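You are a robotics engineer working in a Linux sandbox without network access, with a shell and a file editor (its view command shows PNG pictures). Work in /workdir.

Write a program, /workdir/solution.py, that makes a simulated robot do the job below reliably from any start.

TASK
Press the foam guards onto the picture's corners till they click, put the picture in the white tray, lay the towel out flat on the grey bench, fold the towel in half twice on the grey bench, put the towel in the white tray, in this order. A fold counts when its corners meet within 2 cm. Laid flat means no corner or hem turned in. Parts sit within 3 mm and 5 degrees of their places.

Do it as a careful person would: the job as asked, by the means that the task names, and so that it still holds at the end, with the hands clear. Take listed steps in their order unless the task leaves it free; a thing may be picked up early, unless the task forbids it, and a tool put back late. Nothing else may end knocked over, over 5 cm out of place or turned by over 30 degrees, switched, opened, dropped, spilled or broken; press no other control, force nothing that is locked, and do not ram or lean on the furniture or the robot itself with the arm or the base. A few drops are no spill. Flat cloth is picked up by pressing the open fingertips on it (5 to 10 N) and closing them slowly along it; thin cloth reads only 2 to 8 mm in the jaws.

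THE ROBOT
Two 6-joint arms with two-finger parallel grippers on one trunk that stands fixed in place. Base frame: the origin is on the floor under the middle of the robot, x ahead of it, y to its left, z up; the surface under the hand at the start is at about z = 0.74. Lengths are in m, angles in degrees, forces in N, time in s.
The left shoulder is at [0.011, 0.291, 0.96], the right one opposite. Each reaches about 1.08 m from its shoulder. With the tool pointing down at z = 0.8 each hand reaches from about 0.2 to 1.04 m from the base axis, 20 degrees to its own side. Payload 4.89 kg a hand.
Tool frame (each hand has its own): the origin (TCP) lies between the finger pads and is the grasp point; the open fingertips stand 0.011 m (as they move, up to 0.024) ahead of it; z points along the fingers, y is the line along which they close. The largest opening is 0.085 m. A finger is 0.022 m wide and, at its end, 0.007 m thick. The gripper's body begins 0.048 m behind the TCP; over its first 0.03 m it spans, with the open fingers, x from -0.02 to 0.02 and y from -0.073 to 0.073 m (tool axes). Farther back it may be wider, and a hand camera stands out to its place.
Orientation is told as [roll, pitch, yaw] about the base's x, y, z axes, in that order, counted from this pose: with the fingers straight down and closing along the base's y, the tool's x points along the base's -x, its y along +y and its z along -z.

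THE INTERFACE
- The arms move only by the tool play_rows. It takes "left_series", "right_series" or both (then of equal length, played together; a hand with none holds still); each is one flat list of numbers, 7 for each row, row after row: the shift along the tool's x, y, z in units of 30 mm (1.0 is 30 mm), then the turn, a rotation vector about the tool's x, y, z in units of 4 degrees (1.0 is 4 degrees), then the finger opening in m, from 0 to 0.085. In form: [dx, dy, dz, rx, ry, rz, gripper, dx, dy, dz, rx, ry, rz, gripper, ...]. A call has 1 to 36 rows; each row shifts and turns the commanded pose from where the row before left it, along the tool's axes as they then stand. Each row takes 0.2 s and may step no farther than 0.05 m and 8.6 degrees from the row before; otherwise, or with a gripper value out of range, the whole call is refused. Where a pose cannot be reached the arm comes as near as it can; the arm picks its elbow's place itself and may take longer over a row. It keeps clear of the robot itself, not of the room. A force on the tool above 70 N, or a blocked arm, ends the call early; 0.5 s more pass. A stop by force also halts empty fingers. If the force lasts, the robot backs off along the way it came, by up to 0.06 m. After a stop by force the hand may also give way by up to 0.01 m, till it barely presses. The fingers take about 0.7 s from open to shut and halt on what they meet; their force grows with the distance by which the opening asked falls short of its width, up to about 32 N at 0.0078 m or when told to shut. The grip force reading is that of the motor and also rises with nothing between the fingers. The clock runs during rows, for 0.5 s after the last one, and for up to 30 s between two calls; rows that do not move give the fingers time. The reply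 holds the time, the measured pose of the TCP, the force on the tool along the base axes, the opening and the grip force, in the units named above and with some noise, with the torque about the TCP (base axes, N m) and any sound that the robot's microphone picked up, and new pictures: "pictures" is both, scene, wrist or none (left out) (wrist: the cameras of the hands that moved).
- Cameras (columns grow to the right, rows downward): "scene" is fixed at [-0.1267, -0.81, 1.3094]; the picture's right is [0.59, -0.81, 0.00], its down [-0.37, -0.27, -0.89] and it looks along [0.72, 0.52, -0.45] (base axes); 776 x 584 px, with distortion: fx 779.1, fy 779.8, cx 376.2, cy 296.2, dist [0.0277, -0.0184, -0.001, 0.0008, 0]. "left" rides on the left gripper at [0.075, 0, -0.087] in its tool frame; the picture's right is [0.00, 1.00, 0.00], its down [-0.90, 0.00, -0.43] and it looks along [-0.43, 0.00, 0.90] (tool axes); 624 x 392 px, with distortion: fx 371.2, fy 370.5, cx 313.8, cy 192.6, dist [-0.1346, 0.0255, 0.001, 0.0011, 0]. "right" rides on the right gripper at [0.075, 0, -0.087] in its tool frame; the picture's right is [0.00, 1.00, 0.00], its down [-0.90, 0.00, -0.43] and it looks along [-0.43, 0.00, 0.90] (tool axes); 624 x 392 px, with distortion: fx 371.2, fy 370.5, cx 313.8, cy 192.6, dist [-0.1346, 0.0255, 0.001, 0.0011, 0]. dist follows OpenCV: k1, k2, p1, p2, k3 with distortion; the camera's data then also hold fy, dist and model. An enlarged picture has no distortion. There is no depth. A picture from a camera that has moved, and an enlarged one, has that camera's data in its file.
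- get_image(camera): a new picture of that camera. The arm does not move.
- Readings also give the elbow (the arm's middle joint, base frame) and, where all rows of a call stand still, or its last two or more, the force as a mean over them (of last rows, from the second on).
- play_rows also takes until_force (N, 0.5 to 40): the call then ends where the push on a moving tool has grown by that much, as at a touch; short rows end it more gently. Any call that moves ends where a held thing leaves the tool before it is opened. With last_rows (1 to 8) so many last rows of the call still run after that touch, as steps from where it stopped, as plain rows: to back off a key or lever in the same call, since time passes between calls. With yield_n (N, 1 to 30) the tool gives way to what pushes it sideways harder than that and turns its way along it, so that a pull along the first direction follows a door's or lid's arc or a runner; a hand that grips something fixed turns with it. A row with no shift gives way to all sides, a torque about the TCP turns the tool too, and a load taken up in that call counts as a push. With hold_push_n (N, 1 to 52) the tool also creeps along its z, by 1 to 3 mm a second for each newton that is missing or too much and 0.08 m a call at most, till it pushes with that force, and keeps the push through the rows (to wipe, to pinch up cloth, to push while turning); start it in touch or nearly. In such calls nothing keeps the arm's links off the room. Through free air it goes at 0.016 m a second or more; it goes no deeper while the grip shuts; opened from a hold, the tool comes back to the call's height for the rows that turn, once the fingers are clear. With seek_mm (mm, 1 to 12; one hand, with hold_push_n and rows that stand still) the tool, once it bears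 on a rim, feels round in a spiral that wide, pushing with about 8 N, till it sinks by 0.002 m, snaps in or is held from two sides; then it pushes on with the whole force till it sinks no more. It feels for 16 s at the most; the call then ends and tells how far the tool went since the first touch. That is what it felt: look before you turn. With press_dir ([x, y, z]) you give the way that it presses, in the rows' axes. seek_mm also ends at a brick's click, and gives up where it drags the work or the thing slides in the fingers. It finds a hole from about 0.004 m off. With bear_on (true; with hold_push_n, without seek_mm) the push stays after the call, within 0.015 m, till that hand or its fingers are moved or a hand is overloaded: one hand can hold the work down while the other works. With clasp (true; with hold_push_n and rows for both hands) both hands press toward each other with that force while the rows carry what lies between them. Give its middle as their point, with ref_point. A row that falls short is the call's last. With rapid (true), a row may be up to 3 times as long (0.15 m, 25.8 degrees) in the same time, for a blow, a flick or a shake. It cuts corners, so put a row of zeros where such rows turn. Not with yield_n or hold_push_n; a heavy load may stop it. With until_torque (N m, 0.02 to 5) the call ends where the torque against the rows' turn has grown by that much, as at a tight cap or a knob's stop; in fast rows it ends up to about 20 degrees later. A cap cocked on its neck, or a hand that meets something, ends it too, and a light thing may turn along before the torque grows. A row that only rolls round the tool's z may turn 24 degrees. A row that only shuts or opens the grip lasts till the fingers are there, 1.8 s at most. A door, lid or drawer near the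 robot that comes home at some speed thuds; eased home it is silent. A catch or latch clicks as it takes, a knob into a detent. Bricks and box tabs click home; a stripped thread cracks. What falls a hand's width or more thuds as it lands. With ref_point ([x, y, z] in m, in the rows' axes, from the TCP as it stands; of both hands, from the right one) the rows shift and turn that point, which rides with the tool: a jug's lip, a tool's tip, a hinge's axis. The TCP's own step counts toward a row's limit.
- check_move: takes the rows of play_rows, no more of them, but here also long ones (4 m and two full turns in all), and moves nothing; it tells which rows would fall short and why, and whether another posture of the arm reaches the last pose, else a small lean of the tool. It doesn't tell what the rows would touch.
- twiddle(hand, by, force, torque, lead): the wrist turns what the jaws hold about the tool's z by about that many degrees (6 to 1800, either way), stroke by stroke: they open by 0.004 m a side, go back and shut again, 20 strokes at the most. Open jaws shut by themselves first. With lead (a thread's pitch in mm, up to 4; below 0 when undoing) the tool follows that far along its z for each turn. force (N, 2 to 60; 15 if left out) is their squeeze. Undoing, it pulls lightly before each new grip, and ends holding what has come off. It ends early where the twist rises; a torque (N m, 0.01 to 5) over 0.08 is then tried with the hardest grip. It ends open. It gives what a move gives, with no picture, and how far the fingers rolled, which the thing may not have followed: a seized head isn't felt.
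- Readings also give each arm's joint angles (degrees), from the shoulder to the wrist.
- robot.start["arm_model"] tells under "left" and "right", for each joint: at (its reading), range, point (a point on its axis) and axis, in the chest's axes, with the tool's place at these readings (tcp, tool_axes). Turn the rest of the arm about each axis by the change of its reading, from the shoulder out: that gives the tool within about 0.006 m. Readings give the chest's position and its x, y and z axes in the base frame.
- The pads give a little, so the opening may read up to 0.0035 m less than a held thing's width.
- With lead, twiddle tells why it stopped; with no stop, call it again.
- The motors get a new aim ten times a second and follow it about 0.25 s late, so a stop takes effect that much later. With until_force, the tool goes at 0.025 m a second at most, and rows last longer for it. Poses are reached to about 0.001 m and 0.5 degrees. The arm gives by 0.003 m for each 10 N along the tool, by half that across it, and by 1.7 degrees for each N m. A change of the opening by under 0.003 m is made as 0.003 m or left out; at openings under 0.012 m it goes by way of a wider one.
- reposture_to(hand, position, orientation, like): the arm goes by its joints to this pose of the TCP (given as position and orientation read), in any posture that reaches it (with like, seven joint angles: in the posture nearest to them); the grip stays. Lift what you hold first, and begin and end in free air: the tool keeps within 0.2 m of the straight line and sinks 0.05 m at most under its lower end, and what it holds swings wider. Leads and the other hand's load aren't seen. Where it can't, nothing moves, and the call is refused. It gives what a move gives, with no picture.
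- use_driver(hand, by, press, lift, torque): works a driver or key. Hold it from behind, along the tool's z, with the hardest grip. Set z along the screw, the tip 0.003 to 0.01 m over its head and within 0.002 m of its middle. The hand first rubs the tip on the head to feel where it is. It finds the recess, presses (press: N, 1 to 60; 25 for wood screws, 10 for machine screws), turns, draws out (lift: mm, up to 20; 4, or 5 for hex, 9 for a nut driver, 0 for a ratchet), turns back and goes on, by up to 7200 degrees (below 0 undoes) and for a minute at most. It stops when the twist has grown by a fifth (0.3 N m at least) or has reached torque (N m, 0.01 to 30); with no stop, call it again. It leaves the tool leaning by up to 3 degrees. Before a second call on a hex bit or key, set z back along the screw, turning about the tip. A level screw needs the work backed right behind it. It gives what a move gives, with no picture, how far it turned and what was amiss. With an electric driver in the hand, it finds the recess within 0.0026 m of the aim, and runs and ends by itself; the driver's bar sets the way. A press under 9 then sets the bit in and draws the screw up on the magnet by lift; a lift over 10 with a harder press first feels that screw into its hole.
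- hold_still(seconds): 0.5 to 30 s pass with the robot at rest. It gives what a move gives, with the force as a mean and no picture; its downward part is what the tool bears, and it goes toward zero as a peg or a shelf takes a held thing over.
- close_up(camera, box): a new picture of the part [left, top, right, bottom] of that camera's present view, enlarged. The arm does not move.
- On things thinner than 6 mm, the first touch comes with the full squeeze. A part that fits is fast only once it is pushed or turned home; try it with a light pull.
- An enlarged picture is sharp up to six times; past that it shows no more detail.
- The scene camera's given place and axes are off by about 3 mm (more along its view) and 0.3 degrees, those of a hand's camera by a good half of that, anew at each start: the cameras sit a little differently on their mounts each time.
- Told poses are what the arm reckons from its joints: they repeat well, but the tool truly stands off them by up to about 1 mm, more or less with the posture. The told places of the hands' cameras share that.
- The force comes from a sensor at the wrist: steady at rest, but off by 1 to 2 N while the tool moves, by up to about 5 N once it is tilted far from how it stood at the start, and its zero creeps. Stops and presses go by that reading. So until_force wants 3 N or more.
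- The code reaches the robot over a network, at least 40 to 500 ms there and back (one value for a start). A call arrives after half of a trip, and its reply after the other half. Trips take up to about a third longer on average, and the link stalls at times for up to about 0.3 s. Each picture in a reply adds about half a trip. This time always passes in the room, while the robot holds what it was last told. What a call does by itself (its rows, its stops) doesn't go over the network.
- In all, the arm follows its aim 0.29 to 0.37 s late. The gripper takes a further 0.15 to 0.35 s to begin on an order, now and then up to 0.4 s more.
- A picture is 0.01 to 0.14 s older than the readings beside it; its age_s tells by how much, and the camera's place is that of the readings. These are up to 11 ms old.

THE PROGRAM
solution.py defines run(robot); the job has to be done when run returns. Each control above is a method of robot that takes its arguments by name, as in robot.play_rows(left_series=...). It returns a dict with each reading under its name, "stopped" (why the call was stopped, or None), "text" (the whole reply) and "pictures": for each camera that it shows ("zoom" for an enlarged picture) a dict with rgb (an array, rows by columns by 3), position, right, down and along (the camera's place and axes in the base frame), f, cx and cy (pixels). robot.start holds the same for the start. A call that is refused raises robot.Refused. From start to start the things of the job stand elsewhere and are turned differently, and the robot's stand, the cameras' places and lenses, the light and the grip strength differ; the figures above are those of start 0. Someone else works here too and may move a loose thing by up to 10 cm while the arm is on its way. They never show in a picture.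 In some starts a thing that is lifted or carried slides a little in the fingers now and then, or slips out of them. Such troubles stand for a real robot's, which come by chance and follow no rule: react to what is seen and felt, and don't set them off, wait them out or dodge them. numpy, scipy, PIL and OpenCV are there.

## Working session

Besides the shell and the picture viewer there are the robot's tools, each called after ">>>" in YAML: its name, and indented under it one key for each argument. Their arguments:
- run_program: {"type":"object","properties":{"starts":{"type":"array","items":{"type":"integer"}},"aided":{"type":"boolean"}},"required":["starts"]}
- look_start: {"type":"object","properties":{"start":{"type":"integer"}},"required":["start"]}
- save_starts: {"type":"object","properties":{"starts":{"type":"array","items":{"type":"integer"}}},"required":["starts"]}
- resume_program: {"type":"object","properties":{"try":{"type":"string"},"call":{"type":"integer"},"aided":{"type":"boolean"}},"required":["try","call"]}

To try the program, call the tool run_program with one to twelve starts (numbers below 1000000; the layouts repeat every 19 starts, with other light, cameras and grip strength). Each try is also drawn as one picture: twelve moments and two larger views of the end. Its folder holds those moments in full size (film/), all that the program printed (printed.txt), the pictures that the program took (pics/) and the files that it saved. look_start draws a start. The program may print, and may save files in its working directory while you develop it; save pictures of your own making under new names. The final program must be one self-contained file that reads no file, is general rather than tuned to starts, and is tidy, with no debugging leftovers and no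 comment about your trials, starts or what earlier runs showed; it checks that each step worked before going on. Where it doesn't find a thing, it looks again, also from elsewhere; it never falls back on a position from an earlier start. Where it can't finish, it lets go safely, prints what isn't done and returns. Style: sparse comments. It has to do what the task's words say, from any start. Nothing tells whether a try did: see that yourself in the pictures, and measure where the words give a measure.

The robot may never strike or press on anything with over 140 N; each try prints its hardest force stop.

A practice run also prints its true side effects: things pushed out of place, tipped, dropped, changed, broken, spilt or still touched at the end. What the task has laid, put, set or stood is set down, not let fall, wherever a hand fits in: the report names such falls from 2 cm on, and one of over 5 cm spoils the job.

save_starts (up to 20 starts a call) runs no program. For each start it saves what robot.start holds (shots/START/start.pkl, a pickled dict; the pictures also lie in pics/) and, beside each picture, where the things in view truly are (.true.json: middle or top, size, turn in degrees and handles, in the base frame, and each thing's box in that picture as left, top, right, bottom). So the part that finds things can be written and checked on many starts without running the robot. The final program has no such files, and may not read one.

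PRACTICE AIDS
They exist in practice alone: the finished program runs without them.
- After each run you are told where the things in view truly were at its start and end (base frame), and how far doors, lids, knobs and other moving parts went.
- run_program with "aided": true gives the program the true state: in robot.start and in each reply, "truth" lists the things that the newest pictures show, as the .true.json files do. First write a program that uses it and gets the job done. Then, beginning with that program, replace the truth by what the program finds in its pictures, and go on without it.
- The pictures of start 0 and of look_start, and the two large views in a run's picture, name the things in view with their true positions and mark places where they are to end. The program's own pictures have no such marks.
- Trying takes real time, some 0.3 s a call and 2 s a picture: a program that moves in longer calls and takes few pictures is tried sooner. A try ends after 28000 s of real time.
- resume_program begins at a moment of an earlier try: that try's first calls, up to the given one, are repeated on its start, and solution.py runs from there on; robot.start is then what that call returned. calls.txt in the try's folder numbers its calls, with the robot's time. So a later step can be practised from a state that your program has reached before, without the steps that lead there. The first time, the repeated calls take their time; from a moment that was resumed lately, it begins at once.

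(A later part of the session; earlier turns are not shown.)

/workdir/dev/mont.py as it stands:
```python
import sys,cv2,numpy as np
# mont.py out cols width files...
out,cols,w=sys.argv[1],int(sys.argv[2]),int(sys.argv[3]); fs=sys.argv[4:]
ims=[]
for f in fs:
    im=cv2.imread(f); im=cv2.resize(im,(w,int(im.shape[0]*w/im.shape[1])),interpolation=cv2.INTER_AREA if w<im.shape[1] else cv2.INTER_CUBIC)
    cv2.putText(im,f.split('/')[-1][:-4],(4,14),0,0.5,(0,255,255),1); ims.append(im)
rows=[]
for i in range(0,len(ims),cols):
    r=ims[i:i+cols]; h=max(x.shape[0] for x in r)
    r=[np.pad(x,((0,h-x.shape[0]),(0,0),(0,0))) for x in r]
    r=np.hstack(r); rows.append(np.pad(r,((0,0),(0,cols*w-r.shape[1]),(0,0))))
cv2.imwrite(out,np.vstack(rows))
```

>>> run_program:
  starts: [9,28,47,66,85,104,123,142,161,180,199,218]
  aided: true

```text
start 9: the program ran to its end; ended at 80 s after 23 calls; force stops 0; side effects: none; picture: runs/006_start9/film.png
truly, at the start (base frame, m): corner guard middle [0.774, 0.004, 0.763], turned 96.0 degrees; corner guard middle [0.699, -0.004, 0.763], turned 96.0 degrees; corner guard middle [0.764, 0.103, 0.763], turned 96.0 degrees; corner guard middle [0.688, 0.095, 0.763], turned 96.0 degrees; picture middle [0.566, 0.032, 0.764], turned 96.0 degrees; white tray top [0.516, -0.661, 0.744], turned -94.0 degrees; towel middle [0.536, -0.218, 0.761], its own corners [[0.495, -0.244, 0.743], [0.578, -0.324, 0.743], [0.561, -0.082, 0.743], [0.383, -0.206, 0.743]], 29% lying open; grey bench top [0.72, -0.32, 0.74], turned -90.0 degrees; picture board middle [0.644, 0.04, 0.749], turned 96.0 degrees; white tray middle [0.516, -0.661, 0.767], turned -94.0 degrees
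truly, at the end (base frame, m): corner guard middle [0.774, 0.004, 0.763], turned 96.0 degrees; corner guard middle [0.699, -0.004, 0.763], turned 96.0 degrees; corner guard middle [0.764, 0.103, 0.763], turned 96.0 degrees; corner guard middle [0.688, 0.095, 0.763], turned 96.0 degrees; picture middle [0.566, 0.032, 0.764], turned 96.0 degrees; towel middle [0.443, -0.289, 0.75], its own corners [[0.374, -0.403, 0.757], [0.388, -0.378, 0.763], [0.396, -0.112, 0.743], [0.34, -0.395, 0.743]], 40% lying open; grey bench top [0.72, -0.32, 0.74], turned -90.0 degrees; picture board middle [0.644, 0.04, 0.749], turned 96.0 degrees; white tray middle [0.516, -0.661, 0.767], turned -94.0 degrees

start 28: the program ran to its end; ended at 84 s after 23 calls; force stops 0; side effects: none; picture: runs/006_start28/film.png
truly, at the start (base frame, m): corner guard middle [0.774, 0.004, 0.763], turned 96.0 degrees; corner guard middle [0.699, -0.004, 0.763], turned 96.0 degrees; corner guard middle [0.764, 0.104, 0.763], turned 96.0 degrees; corner guard middle [0.688, 0.096, 0.763], turned 96.0 degrees; picture middle [0.566, 0.032, 0.764], turned 96.0 degrees; white tray top [0.516, -0.66, 0.744], turned -94.0 degrees; towel middle [0.536, -0.218, 0.761], its own corners [[0.495, -0.244, 0.743], [0.578, -0.324, 0.743], [0.562, -0.082, 0.743], [0.383, -0.206, 0.743]], 29% lying open; grey bench top [0.72, -0.32, 0.74], turned -90.0 degrees; picture board middle [0.644, 0.04, 0.749], turned 96.0 degrees; white tray middle [0.516, -0.66, 0.767], turned -94.0 degrees
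truly, at the end (base frame, m): corner guard middle [0.774, 0.004, 0.763], turned 96.0 degrees; corner guard middle [0.699, -0.004, 0.763], turned 96.0 degrees; corner guard middle [0.764, 0.104, 0.763], turned 96.0 degrees; corner guard middle [0.688, 0.096, 0.763], turned 96.0 degrees; picture middle [0.566, 0.032, 0.764], turned 96.0 degrees; white tray top [0.516, -0.66, 0.744], turned -94.0 degrees; towel middle [0.463, -0.28, 0.749], its own corners [[0.486, -0.423, 0.753], [0.502, -0.287, 0.753], [0.37, -0.113, 0.743], [0.346, -0.401, 0.743]], 48% lying open; grey bench top [0.72, -0.32, 0.74], turned -90.0 degrees; picture board middle [0.644, 0.04, 0.749], turned 96.0 degrees; white tray middle [0.516, -0.66, 0.767], turned -94.0 degrees

start 47: the program ran to its end; ended at 65 s after 23 calls; force stops 0; side effects: none; picture: runs/006_start47/film.png
truly, at the start (base frame, m): corner guard middle [0.774, 0.004, 0.763], turned 96.0 degrees; corner guard middle [0.699, -0.004, 0.763], turned 96.0 degrees; corner guard middle [0.764, 0.103, 0.763], turned 96.0 degrees; corner guard middle [0.688, 0.095, 0.763], turned 96.0 degrees; picture middle [0.566, 0.032, 0.764], turned 96.0 degrees; white tray top [0.516, -0.661, 0.744], turned -94.0 degrees; towel middle [0.536, -0.218, 0.761], its own corners [[0.495, -0.244, 0.743], [0.578, -0.324, 0.743], [0.561, -0.082, 0.743], [0.383, -0.206, 0.743]], 29% lying open; grey bench top [0.72, -0.32, 0.74], turned -90.0 degrees; picture board middle [0.644, 0.04, 0.749], turned 96.0 degrees; white tray middle [0.516, -0.661, 0.767], turned -94.0 degrees
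truly, at the end (base frame, m): corner guard middle [0.774, 0.004, 0.763], turned 96.0 degrees; corner guard middle [0.699, -0.004, 0.763], turned 96.0 degrees; corner guard middle [0.764, 0.103, 0.763], turned 96.0 degrees; corner guard middle [0.688, 0.095, 0.763], turned 96.0 degrees; picture middle [0.566, 0.032, 0.764], turned 96.0 degrees; white tray top [0.516, -0.661, 0.744], turned -94.0 degrees; towel middle [0.562, -0.264, 0.743], its own corners [[0.758, -0.423, 0.743], [0.775, -0.125, 0.744], [0.363, -0.145, 0.743], [0.346, -0.398, 0.743]], 97% lying open; grey bench top [0.72, -0.32, 0.74], turned -90.0 degrees; picture board middle [0.644, 0.04, 0.749], turned 96.0 degrees; white tray middle [0.516, -0.661, 0.767], turned -94.0 degrees

start 66: the program ran to its end; ended at 83 s after 23 calls; force stops 0; side effects: none; picture: runs/006_start66/film.png
truly, at the start (base frame, m): corner guard middle [0.774, 0.004, 0.763], turned 96.0 degrees; corner guard middle [0.699, -0.004, 0.763], turned 96.0 degrees; corner guard middle [0.764, 0.104, 0.763], turned 96.0 degrees; corner guard middle [0.688, 0.096, 0.763], turned 96.0 degrees; picture middle [0.566, 0.032, 0.764], turned 96.0 degrees; white tray top [0.516, -0.66, 0.744], turned -94.0 degrees; towel middle [0.536, -0.218, 0.761], its own corners [[0.495, -0.244, 0.743], [0.578, -0.324, 0.743], [0.562, -0.082, 0.743], [0.383, -0.206, 0.743]], 29% lying open; grey bench top [0.72, -0.32, 0.74], turned -90.0 degrees; picture board middle [0.644, 0.04, 0.749], turned 96.0 degrees; white tray middle [0.516, -0.66, 0.767], turned -94.0 degrees
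truly, at the end (base frame, m): corner guard middle [0.774, 0.004, 0.763], turned 96.0 degrees; corner guard middle [0.699, -0.004, 0.763], turned 96.0 degrees; corner guard middle [0.764, 0.104, 0.763], turned 96.0 degrees; corner guard middle [0.688, 0.096, 0.763], turned 96.0 degrees; picture middle [0.566, 0.032, 0.764], turned 96.0 degrees; white tray top [0.516, -0.66, 0.744], turned -94.0 degrees; towel middle [0.447, -0.291, 0.752], its own corners [[0.402, -0.405, 0.76], [0.4, -0.353, 0.806], [0.376, -0.123, 0.743], [0.355, -0.401, 0.744]], 41% lying open; grey bench top [0.72, -0.32, 0.74], turned -90.0 degrees; picture board middle [0.644, 0.04, 0.749], turned 96.0 degrees; white tray middle [0.516, -0.66, 0.767], turned -94.0 degrees

start 85: the program ran to its end; ended at 81 s after 23 calls; force stops 0; side effects: none; picture: runs/006_start85/film.png
truly, at the start (base frame, m): corner guard middle [0.774, 0.004, 0.763], turned 96.0 degrees; corner guard middle [0.699, -0.004, 0.763], turned 96.0 degrees; corner guard middle [0.764, 0.103, 0.763], turned 96.0 degrees; corner guard middle [0.688, 0.095, 0.763], turned 96.0 degrees; picture middle [0.566, 0.032, 0.764], turned 96.0 degrees; white tray top [0.516, -0.661, 0.744], turned -94.0 degrees; towel middle [0.536, -0.218, 0.761], its own corners [[0.495, -0.244, 0.743], [0.578, -0.324, 0.743], [0.561, -0.082, 0.743], [0.383, -0.206, 0.743]], 29% lying open; grey bench top [0.72, -0.32, 0.74], turned -90.0 degrees; picture board middle [0.644, 0.04, 0.749], turned 96.0 degrees; white tray middle [0.516, -0.661, 0.767], turned -94.0 degrees
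truly, at the end (base frame, m): corner guard middle [0.774, 0.004, 0.763], turned 96.0 degrees; corner guard middle [0.699, -0.004, 0.763], turned 96.0 degrees; corner guard middle [0.764, 0.103, 0.763], turned 96.0 degrees; corner guard middle [0.688, 0.095, 0.763], turned 96.0 degrees; picture middle [0.566, 0.032, 0.764], turned 96.0 degrees; white tray top [0.516, -0.661, 0.744], turned -94.0 degrees; towel middle [0.571, -0.273, 0.743], its own corners [[0.765, -0.427, 0.743], [0.786, -0.137, 0.745], [0.377, -0.121, 0.743], [0.354, -0.408, 0.743]], 99% lying open; grey bench top [0.72, -0.32, 0.74], turned -90.0 degrees; picture board middle [0.644, 0.04, 0.749], turned 96.0 degrees; white tray middle [0.516, -0.661, 0.767], turned -94.0 degrees

start 104: the program ran to its end; ended at 86 s after 23 calls; force stops 0; side effects: none; picture: runs/006_start104/film.png
truly, at the start (base frame, m): corner guard middle [0.774, 0.004, 0.763], turned 96.0 degrees; corner guard middle [0.699, -0.004, 0.763], turned 96.0 degrees; corner guard middle [0.764, 0.104, 0.763], turned 96.0 degrees; corner guard middle [0.688, 0.096, 0.763], turned 96.0 degrees; picture middle [0.566, 0.032, 0.764], turned 96.0 degrees; white tray top [0.516, -0.66, 0.744], turned -94.0 degrees; towel middle [0.536, -0.218, 0.761], its own corners [[0.495, -0.244, 0.743], [0.578, -0.324, 0.743], [0.562, -0.082, 0.743], [0.383, -0.206, 0.743]], 29% lying open; grey bench top [0.72, -0.32, 0.74], turned -90.0 degrees; picture board middle [0.644, 0.04, 0.749], turned 96.0 degrees; white tray middle [0.516, -0.66, 0.767], turned -94.0 degrees
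truly, at the end (base frame, m): corner guard middle [0.774, 0.004, 0.763], turned 96.0 degrees; corner guard middle [0.699, -0.004, 0.763], turned 96.0 degrees; corner guard middle [0.764, 0.104, 0.763], turned 96.0 degrees; corner guard middle [0.688, 0.096, 0.763], turned 96.0 degrees; picture middle [0.566, 0.032, 0.764], turned 96.0 degrees; white tray top [0.516, -0.66, 0.744], turned -94.0 degrees; towel middle [0.427, -0.296, 0.752], its own corners [[0.398, -0.413, 0.753], [0.391, -0.409, 0.76], [0.373, -0.098, 0.744], [0.344, -0.389, 0.744]], 37% lying open; grey bench top [0.72, -0.32, 0.74], turned -90.0 degrees; picture board middle [0.644, 0.04, 0.749], turned 96.0 degrees; white tray middle [0.516, -0.66, 0.767], turned -94.0 degrees

start 123: the program ran to its end; ended at 81 s after 23 calls; force stops 0; side effects: none; picture: runs/006_start123/film.png
truly, at the start (base frame, m): corner guard middle [0.774, 0.004, 0.763], turned 96.0 degrees; corner guard middle [0.699, -0.004, 0.763], turned 96.0 degrees; corner guard middle [0.764, 0.103, 0.763], turned 96.0 degrees; corner guard middle [0.688, 0.095, 0.763], turned 96.0 degrees; picture middle [0.566, 0.032, 0.764], turned 96.0 degrees; white tray top [0.516, -0.661, 0.744], turned -94.0 degrees; towel middle [0.536, -0.218, 0.761], its own corners [[0.495, -0.244, 0.743], [0.578, -0.324, 0.743], [0.561, -0.082, 0.743], [0.383, -0.206, 0.743]], 29% lying open; grey bench top [0.72, -0.32, 0.74], turned -90.0 degrees; picture board middle [0.644, 0.04, 0.749], turned 96.0 degrees; white tray middle [0.516, -0.661, 0.767], turned -94.0 degrees
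truly, at the end (base frame, m): corner guard middle [0.774, 0.004, 0.763], turned 96.0 degrees; corner guard middle [0.699, -0.004, 0.763], turned 96.0 degrees; corner guard middle [0.764, 0.103, 0.763], turned 96.0 degrees; corner guard middle [0.688, 0.095, 0.763], turned 96.0 degrees; picture middle [0.566, 0.032, 0.764], turned 96.0 degrees; white tray top [0.516, -0.661, 0.744], turned -94.0 degrees; towel middle [0.461, -0.267, 0.749], its own corners [[0.482, -0.417, 0.754], [0.488, -0.235, 0.763], [0.376, -0.102, 0.743], [0.348, -0.392, 0.743]], 47% lying open; grey bench top [0.72, -0.32, 0.74], turned -90.0 degrees; picture board middle [0.644, 0.04, 0.749], turned 96.0 degrees; white tray middle [0.516, -0.661, 0.767], turned -94.0 degrees

start 142: the program ran to its end; ended at 87 s after 23 calls; force stops 0; side effects: none; picture: runs/006_start142/film.png
truly, at the start (base frame, m): corner guard middle [0.774, 0.004, 0.763], turned 96.0 degrees; corner guard middle [0.699, -0.004, 0.763], turned 96.0 degrees; corner guard middle [0.764, 0.104, 0.763], turned 96.0 degrees; corner guard middle [0.688, 0.096, 0.763], turned 96.0 degrees; picture middle [0.566, 0.032, 0.764], turned 96.0 degrees; white tray top [0.516, -0.66, 0.744], turned -94.0 degrees; towel middle [0.536, -0.218, 0.761], its own corners [[0.495, -0.244, 0.743], [0.578, -0.324, 0.743], [0.562, -0.082, 0.743], [0.383, -0.206, 0.743]], 29% lying open; grey bench top [0.72, -0.32, 0.74], turned -90.0 degrees; picture board middle [0.644, 0.04, 0.749], turned 96.0 degrees; white tray middle [0.516, -0.66, 0.767], turned -94.0 degrees
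truly, at the end (base frame, m): corner guard middle [0.774, 0.004, 0.763], turned 96.0 degrees; corner guard middle [0.699, -0.004, 0.763], turned 96.0 degrees; corner guard middle [0.764, 0.104, 0.763], turned 96.0 degrees; corner guard middle [0.688, 0.096, 0.763], turned 96.0 degrees; picture middle [0.566, 0.032, 0.764], turned 96.0 degrees; white tray top [0.516, -0.66, 0.744], turned -94.0 degrees; towel middle [0.466, -0.27, 0.749], its own corners [[0.53, -0.388, 0.757], [0.495, -0.28, 0.773], [0.368, -0.114, 0.744], [0.354, -0.403, 0.743]], 46% lying open; grey bench top [0.72, -0.32, 0.74], turned -90.0 degrees; picture board middle [0.644, 0.04, 0.749], turned 96.0 degrees; white tray middle [0.516, -0.66, 0.767], turned -94.0 degrees

start 161: the program ran to its end; ended at 84 s after 23 calls; force stops 0; side effects: none; picture: runs/006_start161/film.png
truly, at the start (base frame, m): corner guard middle [0.774, 0.004, 0.763], turned 96.0 degrees; corner guard middle [0.699, -0.004, 0.763], turned 96.0 degrees; corner guard middle [0.764, 0.104, 0.763], turned 96.0 degrees; corner guard middle [0.688, 0.096, 0.763], turned 96.0 degrees; picture middle [0.566, 0.032, 0.764], turned 96.0 degrees; white tray top [0.516, -0.66, 0.744], turned -94.0 degrees; towel middle [0.536, -0.218, 0.761], its own corners [[0.495, -0.244, 0.743], [0.578, -0.324, 0.743], [0.562, -0.082, 0.743], [0.383, -0.206, 0.743]], 29% lying open; grey bench top [0.72, -0.32, 0.74], turned -90.0 degrees; picture board middle [0.644, 0.04, 0.749], turned 96.0 degrees; white tray middle [0.516, -0.66, 0.767], turned -94.0 degrees
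truly, at the end (base frame, m): corner guard middle [0.774, 0.004, 0.763], turned 96.0 degrees; corner guard middle [0.699, -0.004, 0.763], turned 96.0 degrees; corner guard middle [0.764, 0.104, 0.763], turned 96.0 degrees; corner guard middle [0.688, 0.096, 0.763], turned 96.0 degrees; picture middle [0.566, 0.032, 0.764], turned 96.0 degrees; white tray top [0.516, -0.66, 0.744], turned -94.0 degrees; towel middle [0.466, -0.271, 0.751], its own corners [[0.515, -0.401, 0.759], [0.503, -0.248, 0.776], [0.383, -0.101, 0.744], [0.341, -0.387, 0.743]], 45% lying open; grey bench top [0.72, -0.32, 0.74], turned -90.0 degrees; picture board middle [0.644, 0.04, 0.749], turned 96.0 degrees; white tray middle [0.516, -0.66, 0.767], turned -94.0 degrees

start 180: the program ran to its end; ended at 78 s after 23 calls; force stops 0; side effects: none; picture: runs/006_start180/film.png
truly, at the start (base frame, m): corner guard middle [0.774, 0.004, 0.763], turned 96.0 degrees; corner guard middle [0.699, -0.004, 0.763], turned 96.0 degrees; corner guard middle [0.764, 0.103, 0.763], turned 96.0 degrees; corner guard middle [0.688, 0.095, 0.763], turned 96.0 degrees; picture middle [0.566, 0.032, 0.764], turned 96.0 degrees; white tray top [0.516, -0.661, 0.744], turned -94.0 degrees; towel middle [0.536, -0.218, 0.761], its own corners [[0.495, -0.244, 0.743], [0.578, -0.324, 0.743], [0.561, -0.082, 0.743], [0.383, -0.206, 0.743]], 29% lying open; grey bench top [0.72, -0.32, 0.74], turned -90.0 degrees; picture board middle [0.644, 0.04, 0.749], turned 96.0 degrees; white tray middle [0.516, -0.661, 0.767], turned -94.0 degrees
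truly, at the end (base frame, m): corner guard middle [0.774, 0.004, 0.763], turned 96.0 degrees; corner guard middle [0.699, -0.004, 0.763], turned 96.0 degrees; corner guard middle [0.764, 0.103, 0.763], turned 96.0 degrees; corner guard middle [0.688, 0.095, 0.763], turned 96.0 degrees; picture middle [0.566, 0.032, 0.764], turned 96.0 degrees; white tray top [0.516, -0.661, 0.744], turned -94.0 degrees; towel middle [0.469, -0.265, 0.75], its own corners [[0.489, -0.384, 0.754], [0.48, -0.271, 0.786], [0.382, -0.102, 0.743], [0.348, -0.392, 0.743]], 49% lying open; grey bench top [0.72, -0.32, 0.74], turned -90.0 degrees; picture board middle [0.644, 0.04, 0.749], turned 96.0 degrees; white tray middle [0.516, -0.661, 0.767], turned -94.0 degrees

start 199: the program ran to its end; ended at 67 s after 23 calls; force stops 0; side effects: none; picture: runs/006_start199/film.png
truly, at the start (base frame, m): corner guard middle [0.774, 0.004, 0.763], turned 96.0 degrees; corner guard middle [0.699, -0.004, 0.763], turned 96.0 degrees; corner guard middle [0.764, 0.103, 0.763], turned 96.0 degrees; corner guard middle [0.688, 0.095, 0.763], turned 96.0 degrees; picture middle [0.566, 0.032, 0.764], turned 96.0 degrees; white tray top [0.516, -0.661, 0.744], turned -94.0 degrees; towel middle [0.536, -0.218, 0.761], its own corners [[0.495, -0.244, 0.743], [0.578, -0.324, 0.743], [0.561, -0.082, 0.743], [0.383, -0.206, 0.743]], 29% lying open; grey bench top [0.72, -0.32, 0.74], turned -90.0 degrees; picture board middle [0.644, 0.04, 0.749], turned 96.0 degrees; white tray middle [0.516, -0.661, 0.767], turned -94.0 degrees
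truly, at the end (base frame, m): corner guard middle [0.774, 0.004, 0.763], turned 96.0 degrees; corner guard middle [0.699, -0.004, 0.763], turned 96.0 degrees; corner guard middle [0.764, 0.103, 0.763], turned 96.0 degrees; corner guard middle [0.688, 0.095, 0.763], turned 96.0 degrees; picture middle [0.566, 0.032, 0.764], turned 96.0 degrees; white tray top [0.516, -0.661, 0.744], turned -94.0 degrees; towel middle [0.57, -0.263, 0.743], its own corners [[0.766, -0.413, 0.743], [0.771, -0.121, 0.744], [0.388, -0.104, 0.745], [0.351, -0.396, 0.743]], 97% lying open; grey bench top [0.72, -0.32, 0.74], turned -90.0 degrees; picture board middle [0.644, 0.04, 0.749], turned 96.0 degrees; white tray middle [0.516, -0.661, 0.767], turned -94.0 degrees

start 218: the program ran to its end; ended at 81 s after 23 calls; force stops 0; side effects: none; picture: runs/006_start218/film.png
truly, at the start (base frame, m): corner guard middle [0.774, 0.004, 0.763], turned 96.0 degrees; corner guard middle [0.699, -0.004, 0.763], turned 96.0 degrees; corner guard middle [0.764, 0.104, 0.763], turned 96.0 degrees; corner guard middle [0.688, 0.096, 0.763], turned 96.0 degrees; picture middle [0.566, 0.032, 0.764], turned 96.0 degrees; white tray top [0.516, -0.66, 0.744], turned -94.0 degrees; towel middle [0.536, -0.218, 0.761], its own corners [[0.495, -0.244, 0.743], [0.578, -0.324, 0.743], [0.562, -0.082, 0.743], [0.383, -0.206, 0.743]], 29% lying open; grey bench top [0.72, -0.32, 0.74], turned -90.0 degrees; picture board middle [0.644, 0.04, 0.749], turned 96.0 degrees; white tray middle [0.516, -0.66, 0.767], turned -94.0 degrees
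truly, at the end (base frame, m): corner guard middle [0.774, 0.004, 0.763], turned 96.0 degrees; corner guard middle [0.699, -0.004, 0.763], turned 96.0 degrees; corner guard middle [0.764, 0.104, 0.763], turned 96.0 degrees; corner guard middle [0.688, 0.096, 0.763], turned 96.0 degrees; picture middle [0.566, 0.032, 0.764], turned 96.0 degrees; white tray top [0.516, -0.66, 0.744], turned -94.0 degrees; towel middle [0.452, -0.275, 0.751], its own corners [[0.498, -0.41, 0.756], [0.483, -0.191, 0.754], [0.364, -0.115, 0.743], [0.341, -0.398, 0.743]], 43% lying open; grey bench top [0.72, -0.32, 0.74], turned -90.0 degrees; picture board middle [0.644, 0.04, 0.749], turned 96.0 degrees; white tray middle [0.516, -0.66, 0.767], turned -94.0 degrees
```

```bash
cd /workdir; for d in $(ls -d runs/006* | sort -t t -k3 -n); do grep -E "^(V|FLAT|FOLD)" $d/log.txt; done; cat runs/006_start28/log.txt; ls runs/006_start28/pics/*.png
```

```text
V 0 (0, 25, 12, 40, 0, 0, 1)
FLAT ([[0.749, -0.442, 0.743], [0.782, -0.146, 0.744], [0.368, -0.127, 0.743], [0.342, -0.401, 0.743]], 0.99, 0.757)
FOLD1 ([[0.372, -0.406, 0.756], [0.4, -0.122, 0.756], [0.374, -0.115, 0.743], [0.338, -0.399, 0.743]], 0.45, 0.763) ERR [26. -7. 13.] [34. -7. 13.]
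FOLD2 ([[0.374, -0.403, 0.757], [0.388, -0.378, 0.763], [0.396, -0.112, 0.743], [0.34, -0.395, 0.743]], 0.4, 0.785) ERR [[-1.0, -81.0], [14.0, -56.0], [22.0, 210.0], [-34.0, -73.0]]
V 1 (0, 25, 12, 40, 0, 40, 1)
FLAT ([[0.753, -0.437, 0.744], [0.779, -0.139, 0.744], [0.366, -0.123, 0.743], [0.344, -0.399, 0.743]], 0.99, 0.757)
FOLD1 ([[0.486, -0.426, 0.753], [0.498, -0.147, 0.756], [0.368, -0.119, 0.743], [0.346, -0.402, 0.743]], 0.48, 0.763) ERR [130. -28.  13.] [140. -24.  10.]
FOLD2 ([[0.486, -0.423, 0.753], [0.502, -0.287, 0.753], [0.37, -0.113, 0.743], [0.346, -0.401, 0.743]], 0.48, 0.786) ERR [[60.0, -117.0], [76.0, 19.0], [-56.0, 193.0], [-80.0, -95.0]]
V 2 (0, 25, 12, 40, 30, 0, -1)
FLAT ([[0.758, -0.423, 0.743], [0.775, -0.125, 0.744], [0.363, -0.145, 0.743], [0.346, -0.398, 0.743]], 0.97, 0.765)
FOLD1 ([[0.758, -0.423, 0.743], [0.775, -0.125, 0.744], [0.363, -0.145, 0.743], [0.346, -0.398, 0.743]], 0.97, 0.765) ERR [412.  20.   1.] [412. -25.   0.]
FOLD2 ([[0.758, -0.423, 0.743], [0.775, -0.125, 0.744], [0.363, -0.145, 0.743], [0.346, -0.398, 0.743]], 0.97, 0.765) ERR [[198.0, -150.0], [215.0, 148.0], [-198.0, 128.0], [-215.0, -125.0]]
V 3 (45, 22, 22, 40, 0, 0, 1)
FLAT ([[0.751, -0.436, 0.744], [0.773, -0.137, 0.744], [0.36, -0.134, 0.743], [0.343, -0.405, 0.743]], 0.97, 0.761)
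FOLD1 ([[0.386, -0.412, 0.757], [0.407, -0.125, 0.755], [0.368, -0.122, 0.743], [0.344, -0.405, 0.744]], 0.46, 0.765) ERR [39. -3. 12.] [42. -7. 13.]
FOLD2 ([[0.402, -0.405, 0.76], [0.4, -0.353, 0.806], [0.376, -0.123, 0.743], [0.355, -0.401, 0.744]], 0.41, 0.806) ERR [[19.0, -85.0], [17.0, -32.0], [-7.0, 198.0], [-28.0, -81.0]]
V 4 (45, 22, 22, 40, 0, 40, 1)
FLAT ([[0.751, -0.445, 0.743], [0.784, -0.149, 0.744], [0.368, -0.128, 0.743], [0.345, -0.406, 0.743]], 0.99, 0.756)
FOLD1 ([[0.765, -0.427, 0.743], [0.786, -0.137, 0.745], [0.377, -0.121, 0.743], [0.354, -0.408, 0.743]], 0.99, 0.752) ERR [409. -16.   2.] [411. -19.   0.]
FOLD2 ([[0.765, -0.427, 0.743], [0.786, -0.137, 0.745], [0.377, -0.121, 0.743], [0.354, -0.408, 0.743]], 0.99, 0.752) ERR [[194.0, -154.0], [216.0, 136.0], [-194.0, 152.0], [-217.0, -135.0]]
V 5 (90, 14, 18, 40, 0, 0, 1)
FLAT ([[0.701, -0.385, 0.743], [0.75, -0.121, 0.744], [0.36, -0.144, 0.743], [0.34, -0.393, 0.743]], 0.91, 0.768)
FOLD1 ([[0.396, -0.422, 0.751], [0.404, -0.134, 0.758], [0.368, -0.114, 0.745], [0.347, -0.401, 0.745]], 0.41, 0.78) ERR [ 36. -20.  13.] [ 49. -21.   6.]
FOLD2 ([[0.398, -0.413, 0.753], [0.391, -0.409, 0.76], [0.373, -0.098, 0.744], [0.344, -0.389, 0.744]], 0.37, 0.793) ERR [[22.0, -86.0], [15.0, -82.0], [-3.0, 229.0], [-32.0, -62.0]]
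V 6 (90, 14, 18, 40, 0, 40, 1)
FLAT ([[0.708, -0.411, 0.743], [0.775, -0.137, 0.744], [0.362, -0.127, 0.743], [0.343, -0.402, 0.743]], 0.97, 0.762)
FOLD1 ([[0.482, -0.433, 0.752], [0.479, -0.138, 0.754], [0.376, -0.114, 0.743], [0.352, -0.406, 0.743]], 0.48, 0.779) ERR [103. -24.  11.] [130. -27.   9.]
FOLD2 ([[0.482, -0.417, 0.754], [0.488, -0.235, 0.763], [0.376, -0.102, 0.743], [0.348, -0.392, 0.743]], 0.47, 0.784) ERR [[58.0, -130.0], [64.0, 51.0], [-47.0, 184.0], [-76.0, -106.0]]
V 7 (0, 18, 5, 30, 0, 40, 1)
FLAT ([[0.72, -0.406, 0.743], [0.779, -0.132, 0.744], [0.366, -0.124, 0.743], [0.351, -0.399, 0.743]], 0.97, 0.761)
FOLD1 ([[0.53, -0.389, 0.757], [0.489, -0.11, 0.757], [0.369, -0.114, 0.746], [0.354, -0.403, 0.743]], 0.46, 0.765) ERR [120.   4.  11.] [176.  14.  14.]
FOLD2 ([[0.53, -0.388, 0.757], [0.495, -0.28, 0.773], [0.368, -0.114, 0.744], [0.354, -0.403, 0.743]], 0.46, 0.781) ERR [[93.0, -92.0], [58.0, 16.0], [-69.0, 182.0], [-83.0, -107.0]]
V 8 (135, 14, 14, 40, 0, 40, 1)
FLAT ([[0.749, -0.441, 0.743], [0.776, -0.144, 0.744], [0.362, -0.129, 0.743], [0.339, -0.4, 0.743]], 0.98, 0.761)
FOLD1 ([[0.522, -0.407, 0.759], [0.503, -0.122, 0.757], [0.373, -0.114, 0.744], [0.348, -0.406, 0.743]], 0.47, 0.765) ERR [130.  -8.  13.] [174.  -1.  16.]
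FOLD2 ([[0.515, -0.401, 0.759], [0.503, -0.248, 0.776], [0.383, -0.101, 0.744], [0.341, -0.387, 0.743]], 0.45, 0.793) ERR [[80.0, -117.0], [68.0, 36.0], [-52.0, 183.0], [-94.0, -103.0]]
V 9 (90, 14, 10, 40, 0, 40, 1)
FLAT ([[0.747, -0.444, 0.743], [0.779, -0.148, 0.744], [0.364, -0.126, 0.743], [0.34, -0.405, 0.743]], 0.99, 0.753)
FOLD1 ([[0.493, -0.393, 0.754], [0.472, -0.109, 0.757], [0.38, -0.115, 0.743], [0.352, -0.406, 0.743]], 0.51, 0.763) ERR [92.  6. 14.] [141.  13.  11.]
FOLD2 ([[0.489, -0.384, 0.754], [0.48, -0.271, 0.786], [0.382, -0.102, 0.743], [0.348, -0.392, 0.743]], 0.49, 0.802) ERR [[64.0, -97.0], [55.0, 16.0], [-43.0, 185.0], [-77.0, -105.0]]
V 10 (0, 18, 5, 30, 0, 0, 1)
FLAT ([[0.757, -0.435, 0.744], [0.784, -0.137, 0.744], [0.37, -0.122, 0.743], [0.347, -0.399, 0.743]], 0.99, 0.759)
FOLD1 ([[0.765, -0.415, 0.743], [0.782, -0.126, 0.745], [0.373, -0.115, 0.744], [0.349, -0.401, 0.743]], 0.98, 0.753) ERR [409. -11.   1.] [416. -14.   0.]
FOLD2 ([[0.766, -0.413, 0.743], [0.771, -0.121, 0.744], [0.388, -0.104, 0.745], [0.351, -0.396, 0.743]], 0.97, 0.757) ERR [[197.0, -154.0], [202.0, 138.0], [-181.0, 155.0], [-218.0, -138.0]]
V 11 (0, 14, 8, 40, 0, 40, 1)
FLAT ([[0.748, -0.444, 0.743], [0.778, -0.147, 0.744], [0.364, -0.13, 0.743], [0.342, -0.404, 0.743]], 0.98, 0.758)
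FOLD1 ([[0.498, -0.418, 0.756], [0.503, -0.129, 0.757], [0.365, -0.126, 0.743], [0.342, -0.404, 0.743]], 0.45, 0.761) ERR [138.  -3.  14.] [156. -14.  13.]
FOLD2 ([[0.498, -0.41, 0.756], [0.483, -0.191, 0.754], [0.364, -0.115, 0.743], [0.341, -0.398, 0.743]], 0.43, 0.8) ERR [[77.0, -132.0], [62.0, 87.0], [-57.0, 163.0], [-80.0, -120.0]]
V 1 (0, 25, 12, 40, 0, 40, 1)
 touch t 4.6 l [0.5499, -0.1029, 0.7754] [0.1, 0.1, -55.2] F [-0.8, -0.3, 1.1] gap 0.0396 gf 0.1 stopped in row 1 (le
 touch t 6.6 r [0.4073, -0.2014, 0.7663] [0.0, 0.2, -55.3] F [0.3, -0.3, 2.3] gap 0.04 gf 0.1 stopped in row 1 (right
 pinch t 14.5 l [0.5506, -0.1035, 0.7672] [0.1, -0.2, -55.2] F [-0.8, -0.6, 6.6] gap 0.0064 gf 4.9 r [0.4072, -0.2012, 0.7678] [0.0, 0.4, -55.3] F [-0.7, -1.0, 7.1] gap 0.0064 gf 5.9 
taut t 20.9 l [0.5504, -0.1674, 1.1892] [-0.3, 0.3, -0.1] F [-0.9, -1.8, -0.6] gap 0.004 gf 39.8 r [0.5493, -0.3707, 1.1919] [0.0, -0.2, 0.0] F [0.2, 2.5, -0.1] gap 0.0068 gf 6.9 stopped in row 1 (right hand): the force on the tool changed by as much as was asked; the commanded pose now lies on the row's line, as far along as the tool got
laid t 31.9 l [0.3653, -0.1678, 0.8734] [0.4, -0.2, 0.1] F [0.3, 0.3, 0.0] gap 0.0396 gf 0.1 r [0.3633, -0.3718, 0.8738] [-0.4, -0.2, -0.2] F [-0.3, 0.1, -0.9] gap 0.04 gf 0.0  ([[0.753, -0.437, 0.744], [0.779, -0.139, 0.744], [0.366, -0.123, 0.743], [0.344, -0.399, 0.743]], 0.99, 0.757)
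FLAT ([[0.753, -0.437, 0.744], [0.779, -0.139, 0.744], [0.366, -0.123, 0.743], [0.344, -0.399, 0.743]], 0.99, 0.757)
 touch t 41.4 l [0.7655, -0.1608, 0.7661] [0.2, -0.2, -4.9] F [-0.7, 0.5, 2.5] gap 0.0404 gf 0.2 stopped in row 1 (le
 touch t 43.4 r [0.7419, -0.414, 0.7668] [-0.1, -0.1, -5.0] F [-0.9, 0.1, 2.2] gap 0.0404 gf 0.9 stopped in row 1 (ri
 pinch t 47.6 l [0.765, -0.164, 0.7678] [-0.5, -0.4, -5.0] F [-0.8, -7.9, 5.8] gap 0.0048 gf 25.8 r [0.7425, -0.411, 0.7679] [0.5, -0.2, -5.0] F [0.7, 7.6, 7.1] gap 0.0056 gf 26.0 
 held t 52.1 l [0.4474, -0.1432, 0.8812] [0.7, -31.7, -5.4] F [-0.7, -9.9, 1.4] gap 0.0048 gf 25.6 r [0.4333, -0.3897, 0.8842] [0.8, -31.4, -5.2] F [0.4, 10.7, -0.7] gap 0.0044 gf 39.8 right hand out of reach, approached as far as the arm can: row 17 (row 17: the arm would meet the robot's body; short by 0.007 m and 1.0 degrees) ([[0.457, -0.393, 0.868], [0.471, -0.144, 0.864], [0.368, -0.119, 0.743], [0.346, -0.402, 0.743]], 0.47, 0.875)
FOLD1 ([[0.486, -0.426, 0.753], [0.498, -0.147, 0.756], [0.368, -0.119, 0.743], [0.346, -0.402, 0.743]], 0.48, 0.763) ERR [130. -28.  13.] [140. -24.  10.]
 touch t 67.7 l [0.6141, -0.1511, 0.7624] [0.0, 0.9, -93.1] F [0.1, 0.3, 0.8] gap 0.04 gf 0.0 stopped in row 1 (left 
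 touch t 69.3 r [0.4577, -0.1505, 0.7734] [-0.1, 0.7, 86.3] F [-0.6, 0.2, 3.8] gap 0.04 gf 0.6 stopped in row 1 (righ
 pinch t 74.1 l [0.614, -0.1514, 0.7637] [0.0, 0.9, -93.2] F [-1.6, 1.9, 9.1] gap 0.0 gf 32.4 r [0.458, -0.1508, 0.7743] [-0.2, 0.6, 86.4] F [0.5, 0.7, 7.7] gap 0.0044 gf 39.5 
 held t 77.1 l [0.6045, -0.2527, 0.8601] [0.3, 14.5, -93.2] F [-0.2, 0.8, 0.7] gap 0.0 gf 31.7 r [0.4496, -0.2617, 0.8631] [0.1, -17.4, 86.2] F [0.8, -0.3, 0.6] gap 0.004 gf 39.9 left hand out of reach, approached as far as the arm can: row 9 (row 9: joint 3 at its end (1 is at the shoulder); short by 0.018 m and 3.0 degrees) ([[0.486, -0.423, 0.753], [0.475, -0.252, 0.829], [0.37, -0.113, 0.743], [0.346, -0.401, 0.743]], 0.47, 0.852)
FOLD2 ([[0.486, -0.423, 0.753], [0.502, -0.287, 0.753], [0.37, -0.113, 0.743], [0.346, -0.401, 0.743]], 0.48, 0.786) ERR [[60.0, -117.0], [76.0, 19.0], [-56.0, 193.0], [-80.0, -95.0]]
runs/006_start28/pics/000_left.png
runs/006_start28/pics/000_right.png
runs/006_start28/pics/000_scene.png
runs/006_start28/pics/012_scene.png
runs/006_start28/pics/013_left.png
runs/006_start28/pics/013_right.png
runs/006_start28/pics/013_scene.png
runs/006_start28/pics/020_scene.png
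runs/006_start28/pics/022_left.png
runs/006_start28/pics/022_right.png
runs/006_start28/pics/022_scene.png
runs/006_start28/pics/029_scene.png
runs/006_start28/pics/031_left.png
runs/006_start28/pics/031_right.png
runs/006_start28/pics/031_scene.png
```

```bash
cd /workdir; for s in 9 47 85 199 104; do echo == $s; grep -E "^( pinch| held|taut)" runs/006_start$s/log.txt | cut -c1-420 | sed -E 's/\(\[\[.*//'; done; python3 dev/mont.py pics/m.png 4 480 $(for s in 9 66 104 180; do ls runs/006_start$s/pics/*right.png | tail -3; ls runs/006_start$s/pics/*scene.png | tail -4 | head -1; done)
```

```text
== 9
 pinch t 13.9 l [0.549, -0.1028, 0.7674] [0.2, -0.2, -55.0] F [1.3, 0.8, 6.2] gap 0.0039 gf 38.8 r [0.4066, -0.2013, 0.7674] [0.4, 0.1, -55.1] F [0.6, -1.1, 6.7] gap 0.0073 gf 5.9 
taut t 19.0 l [0.5496, -0.1703, 1.1894] [0.1, 0.3, -0.5] F [-0.8, -2.6, -0.1] gap 0.0036 gf 38.9 r [0.5507, -0.3695, 1.1906] [0.2, 0.2, -0.1] F [0.3, 2.7, -0.1] gap 0.0045 gf 38.2 stopped in row 1 (right hand): the force on the tool changed by as much as was asked; the commanded pose now lies on the row's line, as far along as the tool got
 pinch t 46.5 l [0.7682, -0.1731, 0.7687] [-0.7, -0.6, -6.6] F [-1.1, -9.2, 7.4] gap 0.0081 gf 9.7 r [0.7406, -0.4155, 0.7672] [0.5, -0.5, -6.0] F [1.3, 12.3, 8.1] gap 0.0039 gf 38.5 
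 held t 52.1 l [0.3866, -0.1441, 0.7821] [-0.3, 0.2, -6.1] F [-0.6, -13.1, 1.3] gap 0.0084 gf 11.2 r [0.3624, -0.3884, 0.7816] [0.4, 0.2, -6.2] F [1.3, 12.8, 0.4] gap 0.0039 gf 38.9  
 pinch t 68.9 l [0.5642, -0.1484, 0.7684] [-0.9, 0.5, -96.2] F [-2.2, -0.5, 6.5] gap 0.0 gf 31.4 r [0.4108, -0.1364, 0.7726] [0.3, 0.6, 83.6] F [0.2, -0.7, 6.8] gap 0.002 gf 35.9 
 held t 73.2 l [0.5394, -0.3633, 0.8439] [0.6, -0.1, -96.2] F [0.3, -0.2, 0.5] gap 0.0 gf 31.6 r [0.3838, -0.3688, 0.8276] [-0.2, 0.2, 83.6] F [-0.3, 0.0, 0.1] gap 0.0017 gf 33.9 left hand out of reach, approached as far as the arm can: row 15 (row 15: joint 3 at its end (1 is at the shoulder); short by 0.029 m and 0.0 degrees) 
== 47
 pinch t 14.6 l [0.5497, -0.1036, 0.7676] [0.2, -0.2, -55.0] F [1.2, 0.8, 7.0] gap 0.0041 gf 27.2 r [0.407, -0.2014, 0.7675] [0.1, 0.4, -55.0] F [1.5, -1.3, 5.6] gap 0.0071 gf 5.1 
taut t 19.9 l [0.5523, -0.1664, 1.1901] [0.1, 0.3, -0.3] F [0.0, 0.4, -0.2] gap 0.0041 gf 26.9 r [0.549, -0.3717, 1.1915] [-0.4, -0.2, -0.2] F [0.1, 0.0, -0.4] gap 0.0068 gf 3.6 stopped in row 2 (right hand): the force on the tool changed by as much as was asked; the commanded pose now lies on the row's line, as far along as the tool got
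 pinch t 41.4 l [0.3807, -0.1396, 0.8193] [1.6, -26.8, -3.7] F [0.7, 0.2, -0.7] gap 0.0 gf 20.9 r [0.3861, -0.3564, 0.8733] [1.6, -22.0, -3.3] F [-0.3, -1.2, 0.9] gap 0.0 gf 21.3 
 held t 42.4 l [0.3759, -0.1495, 0.8137] [1.6, -27.8, -3.7] F [0.9, 0.7, -1.0] gap 0.0 gf 21.1 r [0.3861, -0.3565, 0.8734] [1.6, -22.1, -3.3] F [-0.6, -1.0, 0.5] gap 0.0 gf 21.1 right hand out of reach, approached as far as the arm can: row 1 (row 1: the arm would meet the robot's body; short by 0.027 m and 2.0 degrees) 
 pinch t 58.1 l [0.5409, -0.1231, 0.8064] [-2.1, -28.1, -85.4] F [1.5, -0.5, 0.9] gap 0.0 gf 21.8 r [0.4086, -0.1536, 0.8167] [-1.0, 28.9, 76.3] F [0.4, 1.8, -1.8] gap 0.0 gf 22.0 
 held t 59.0 l [0.5425, -0.1307, 0.7986] [-1.0, -28.6, -89.5] F [1.6, -0.6, 0.6] gap 0.0 gf 21.5 r [0.4008, -0.1431, 0.8058] [-0.5, 29.5, 80.1] F [0.5, 1.1, -1.6] gap 0.0 gf 21.9 right hand out of reach, approached as far as the arm can: row 1 (row 1: the arm would meet the other arm; short by 0.004 m and 1.0 degrees) 
== 85
 pinch t 19.2 l [0.5497, -0.1028, 0.7676] [0.4, -0.6, -54.9] F [0.5, -1.2, 6.8] gap 0.0064 gf 4.9 r [0.4067, -0.2013, 0.767] [0.1, 0.1, -54.8] F [-1.0, 1.1, 7.9] gap 0.0048 gf 32.8 
taut t 25.2 l [0.5525, -0.1715, 1.1889] [0.3, 0.7, -0.2] F [-1.0, -1.9, 0.5] gap 0.0036 gf 32.8 r [0.5487, -0.3694, 1.1918] [0.2, 0.1, -0.3] F [0.9, 1.6, 0.5] gap 0.0044 gf 33.0 stopped in row 1 (right hand): the force on the tool changed by as much as was asked; the commanded pose now lies on the row's line, as far along as the tool got
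 pinch t 55.2 l [0.7612, -0.1711, 0.7674] [0.0, -0.6, -50.1] F [-1.1, -4.0, 7.0] gap 0.0044 gf 32.9 r [0.7335, -0.424, 0.7669] [-0.2, -0.5, 39.7] F [-0.5, 2.9, 7.3] gap 0.0 gf 11.3 
 held t 56.8 l [0.7471, -0.1665, 0.814] [1.0, -0.9, -49.9] F [0.1, -0.1, 0.6] gap 0.004 gf 32.9 r [0.717, -0.421, 0.8151] [-1.1, -0.7, 39.7] F [0.4, -0.3, 0.1] gap 0.0 gf 11.4 stopped in row 3 (right hand): the held thing left the tool; the commanded pose is now the measured one 
 pinch t 73.2 l [0.7505, -0.1508, 0.8064] [0.1, 0.1, -47.1] F [0.4, -0.4, 0.7] gap 0.0 gf 26.5 r [0.6009, -0.156, 0.817] [0.5, 0.5, 39.6] F [-0.3, -0.4, 0.5] gap 0.0 gf 24.9 
 held t 74.4 l [0.7532, -0.155, 0.8037] [0.1, 0.2, -47.6] F [0.2, 0.1, 0.5] gap 0.0 gf 26.3 r [0.6016, -0.1574, 0.7948] [0.5, -0.5, 40.6] F [-0.2, -0.3, 0.5] gap 0.0 gf 24.9 left hand out of reach, approached as far as the arm can: row 1 (row 1: the arm would meet the other arm; short by 0.019 m and 2.0 degrees) 
== 199
 pinch t 13.8 l [0.5493, -0.1031, 0.7673] [0.1, -0.4, -55.0] F [0.3, -0.9, 6.4] gap 0.0072 gf 4.3 r [0.4071, -0.2014, 0.7676] [0.2, -0.2, -54.9] F [-0.5, 0.9, 7.5] gap 0.0067 gf 5.6 
taut t 18.9 l [0.5515, -0.1671, 1.1899] [0.0, 0.2, -0.1] F [0.0, -0.3, 0.0] gap 0.004 gf 25.9 r [0.5492, -0.3733, 1.1905] [0.0, 0.2, -0.2] F [-0.6, -0.5, -0.5] gap 0.0067 gf 4.2 stopped in row 2 (left hand): the force on the tool changed by as much as was asked; the commanded pose now lies on the row's line, as far along as the tool got
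 pinch t 42.5 l [0.7768, -0.1552, 0.7676] [-0.1, 0.1, -5.2] F [0.3, -2.6, 6.8] gap 0.0035 gf 25.5 r [0.7552, -0.4159, 0.7672] [0.0, -0.2, -5.2] F [-1.5, 0.1, 6.4] gap 0.0 gf 21.3 
 held t 43.7 l [0.7608, -0.1531, 0.8166] [0.2, 0.2, -5.2] F [0.1, -0.6, -0.5] gap 0.0035 gf 25.7 r [0.7359, -0.4155, 0.8186] [0.0, -0.3, -5.2] F [-0.1, 0.3, -0.8] gap 0.0 gf 20.7 stopped in row 4 (right hand): the held thing left the tool; the commanded pose is now the measured one 
 pinch t 59.8 l [0.7621, -0.1381, 0.7673] [-0.2, -0.3, -93.7] F [-2.9, -0.7, 6.6] gap 0.0019 gf 24.9 r [0.5965, -0.1275, 0.7683] [0.0, 0.0, 85.6] F [5.2, -0.6, 5.6] gap 0.004 gf 26.0 
 held t 60.7 l [0.7632, -0.1408, 0.7804] [0.1, 0.1, -93.7] F [-2.2, -0.3, 0.4] gap 0.0019 gf 24.0 r [0.5928, -0.1317, 0.7904] [0.5, 0.0, 85.6] F [0.7, 0.3, -0.9] gap 0.004 gf 26.1 left hand out of reach, approached as far as the arm can: row 1 (row 1: the arm would meet the other arm; short by 0.01 m and 0.0 degrees) 
== 104
 pinch t 13.9 l [0.5498, -0.1037, 0.7674] [0.2, -0.2, -55.1] F [-1.4, 0.8, 8.6] gap 0.0047 gf 24.0 r [0.4065, -0.2011, 0.7675] [0.1, 0.1, -55.3] F [0.8, -0.5, 5.1] gap 0.0073 gf 5.7 
taut t 18.7 l [0.5502, -0.1758, 1.1895] [0.0, 0.5, 0.0] F [-0.5, -3.4, -0.3] gap 0.0047 gf 23.3 r [0.5499, -0.3624, 1.1923] [-0.1, 0.1, -0.1] F [0.5, 2.5, -1.3] gap 0.0044 gf 36.1 stopped in row 1 (left hand): the force on the tool changed by as much as was asked; the commanded pose now lies on the row's line, as far along as the tool got
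 pinch t 49.5 l [0.7327, -0.1336, 0.7666] [0.3, -0.1, -87.6] F [0.0, 0.1, 7.2] gap 0.0065 gf 7.8 r [0.6875, -0.374, 0.7684] [-0.7, 0.3, 92.3] F [0.9, -1.3, 6.6] gap 0.0057 gf 5.9 
 held t 55.1 l [0.3854, -0.1475, 0.7805] [-0.3, 0.2, -87.5] F [0.0, -0.2, 1.0] gap 0.0057 gf 5.1 r [0.3662, -0.3869, 0.7835] [0.4, -0.2, 92.3] F [0.5, -0.2, -0.3] gap 0.0057 gf 4.9  
 pinch t 75.8 l [0.5757, -0.1522, 0.7634] [0.3, 0.0, -3.1] F [-1.6, 1.0, 7.4] gap 0.0 gf 27.4 r [0.3992, -0.143, 0.7726] [-0.1, 0.2, -2.9] F [0.9, -2.3, 7.6] gap 0.0073 gf 9.6 
 held t 79.6 l [0.5652, -0.3448, 0.8527] [-0.1, -0.1, -3.1] F [-0.6, -0.6, -0.6] gap 0.0 gf 27.8 r [0.3883, -0.3511, 0.8454] [0.3, 0.4, -2.9] F [-0.2, 0.4, -0.1] gap 0.0065 gf 6.0 left hand out of reach, approached as far as the arm can: row 15 (row 15: joint 3 at its end (1 is at the shoulder); short by 0.016 m and 0.0 degrees) 
```

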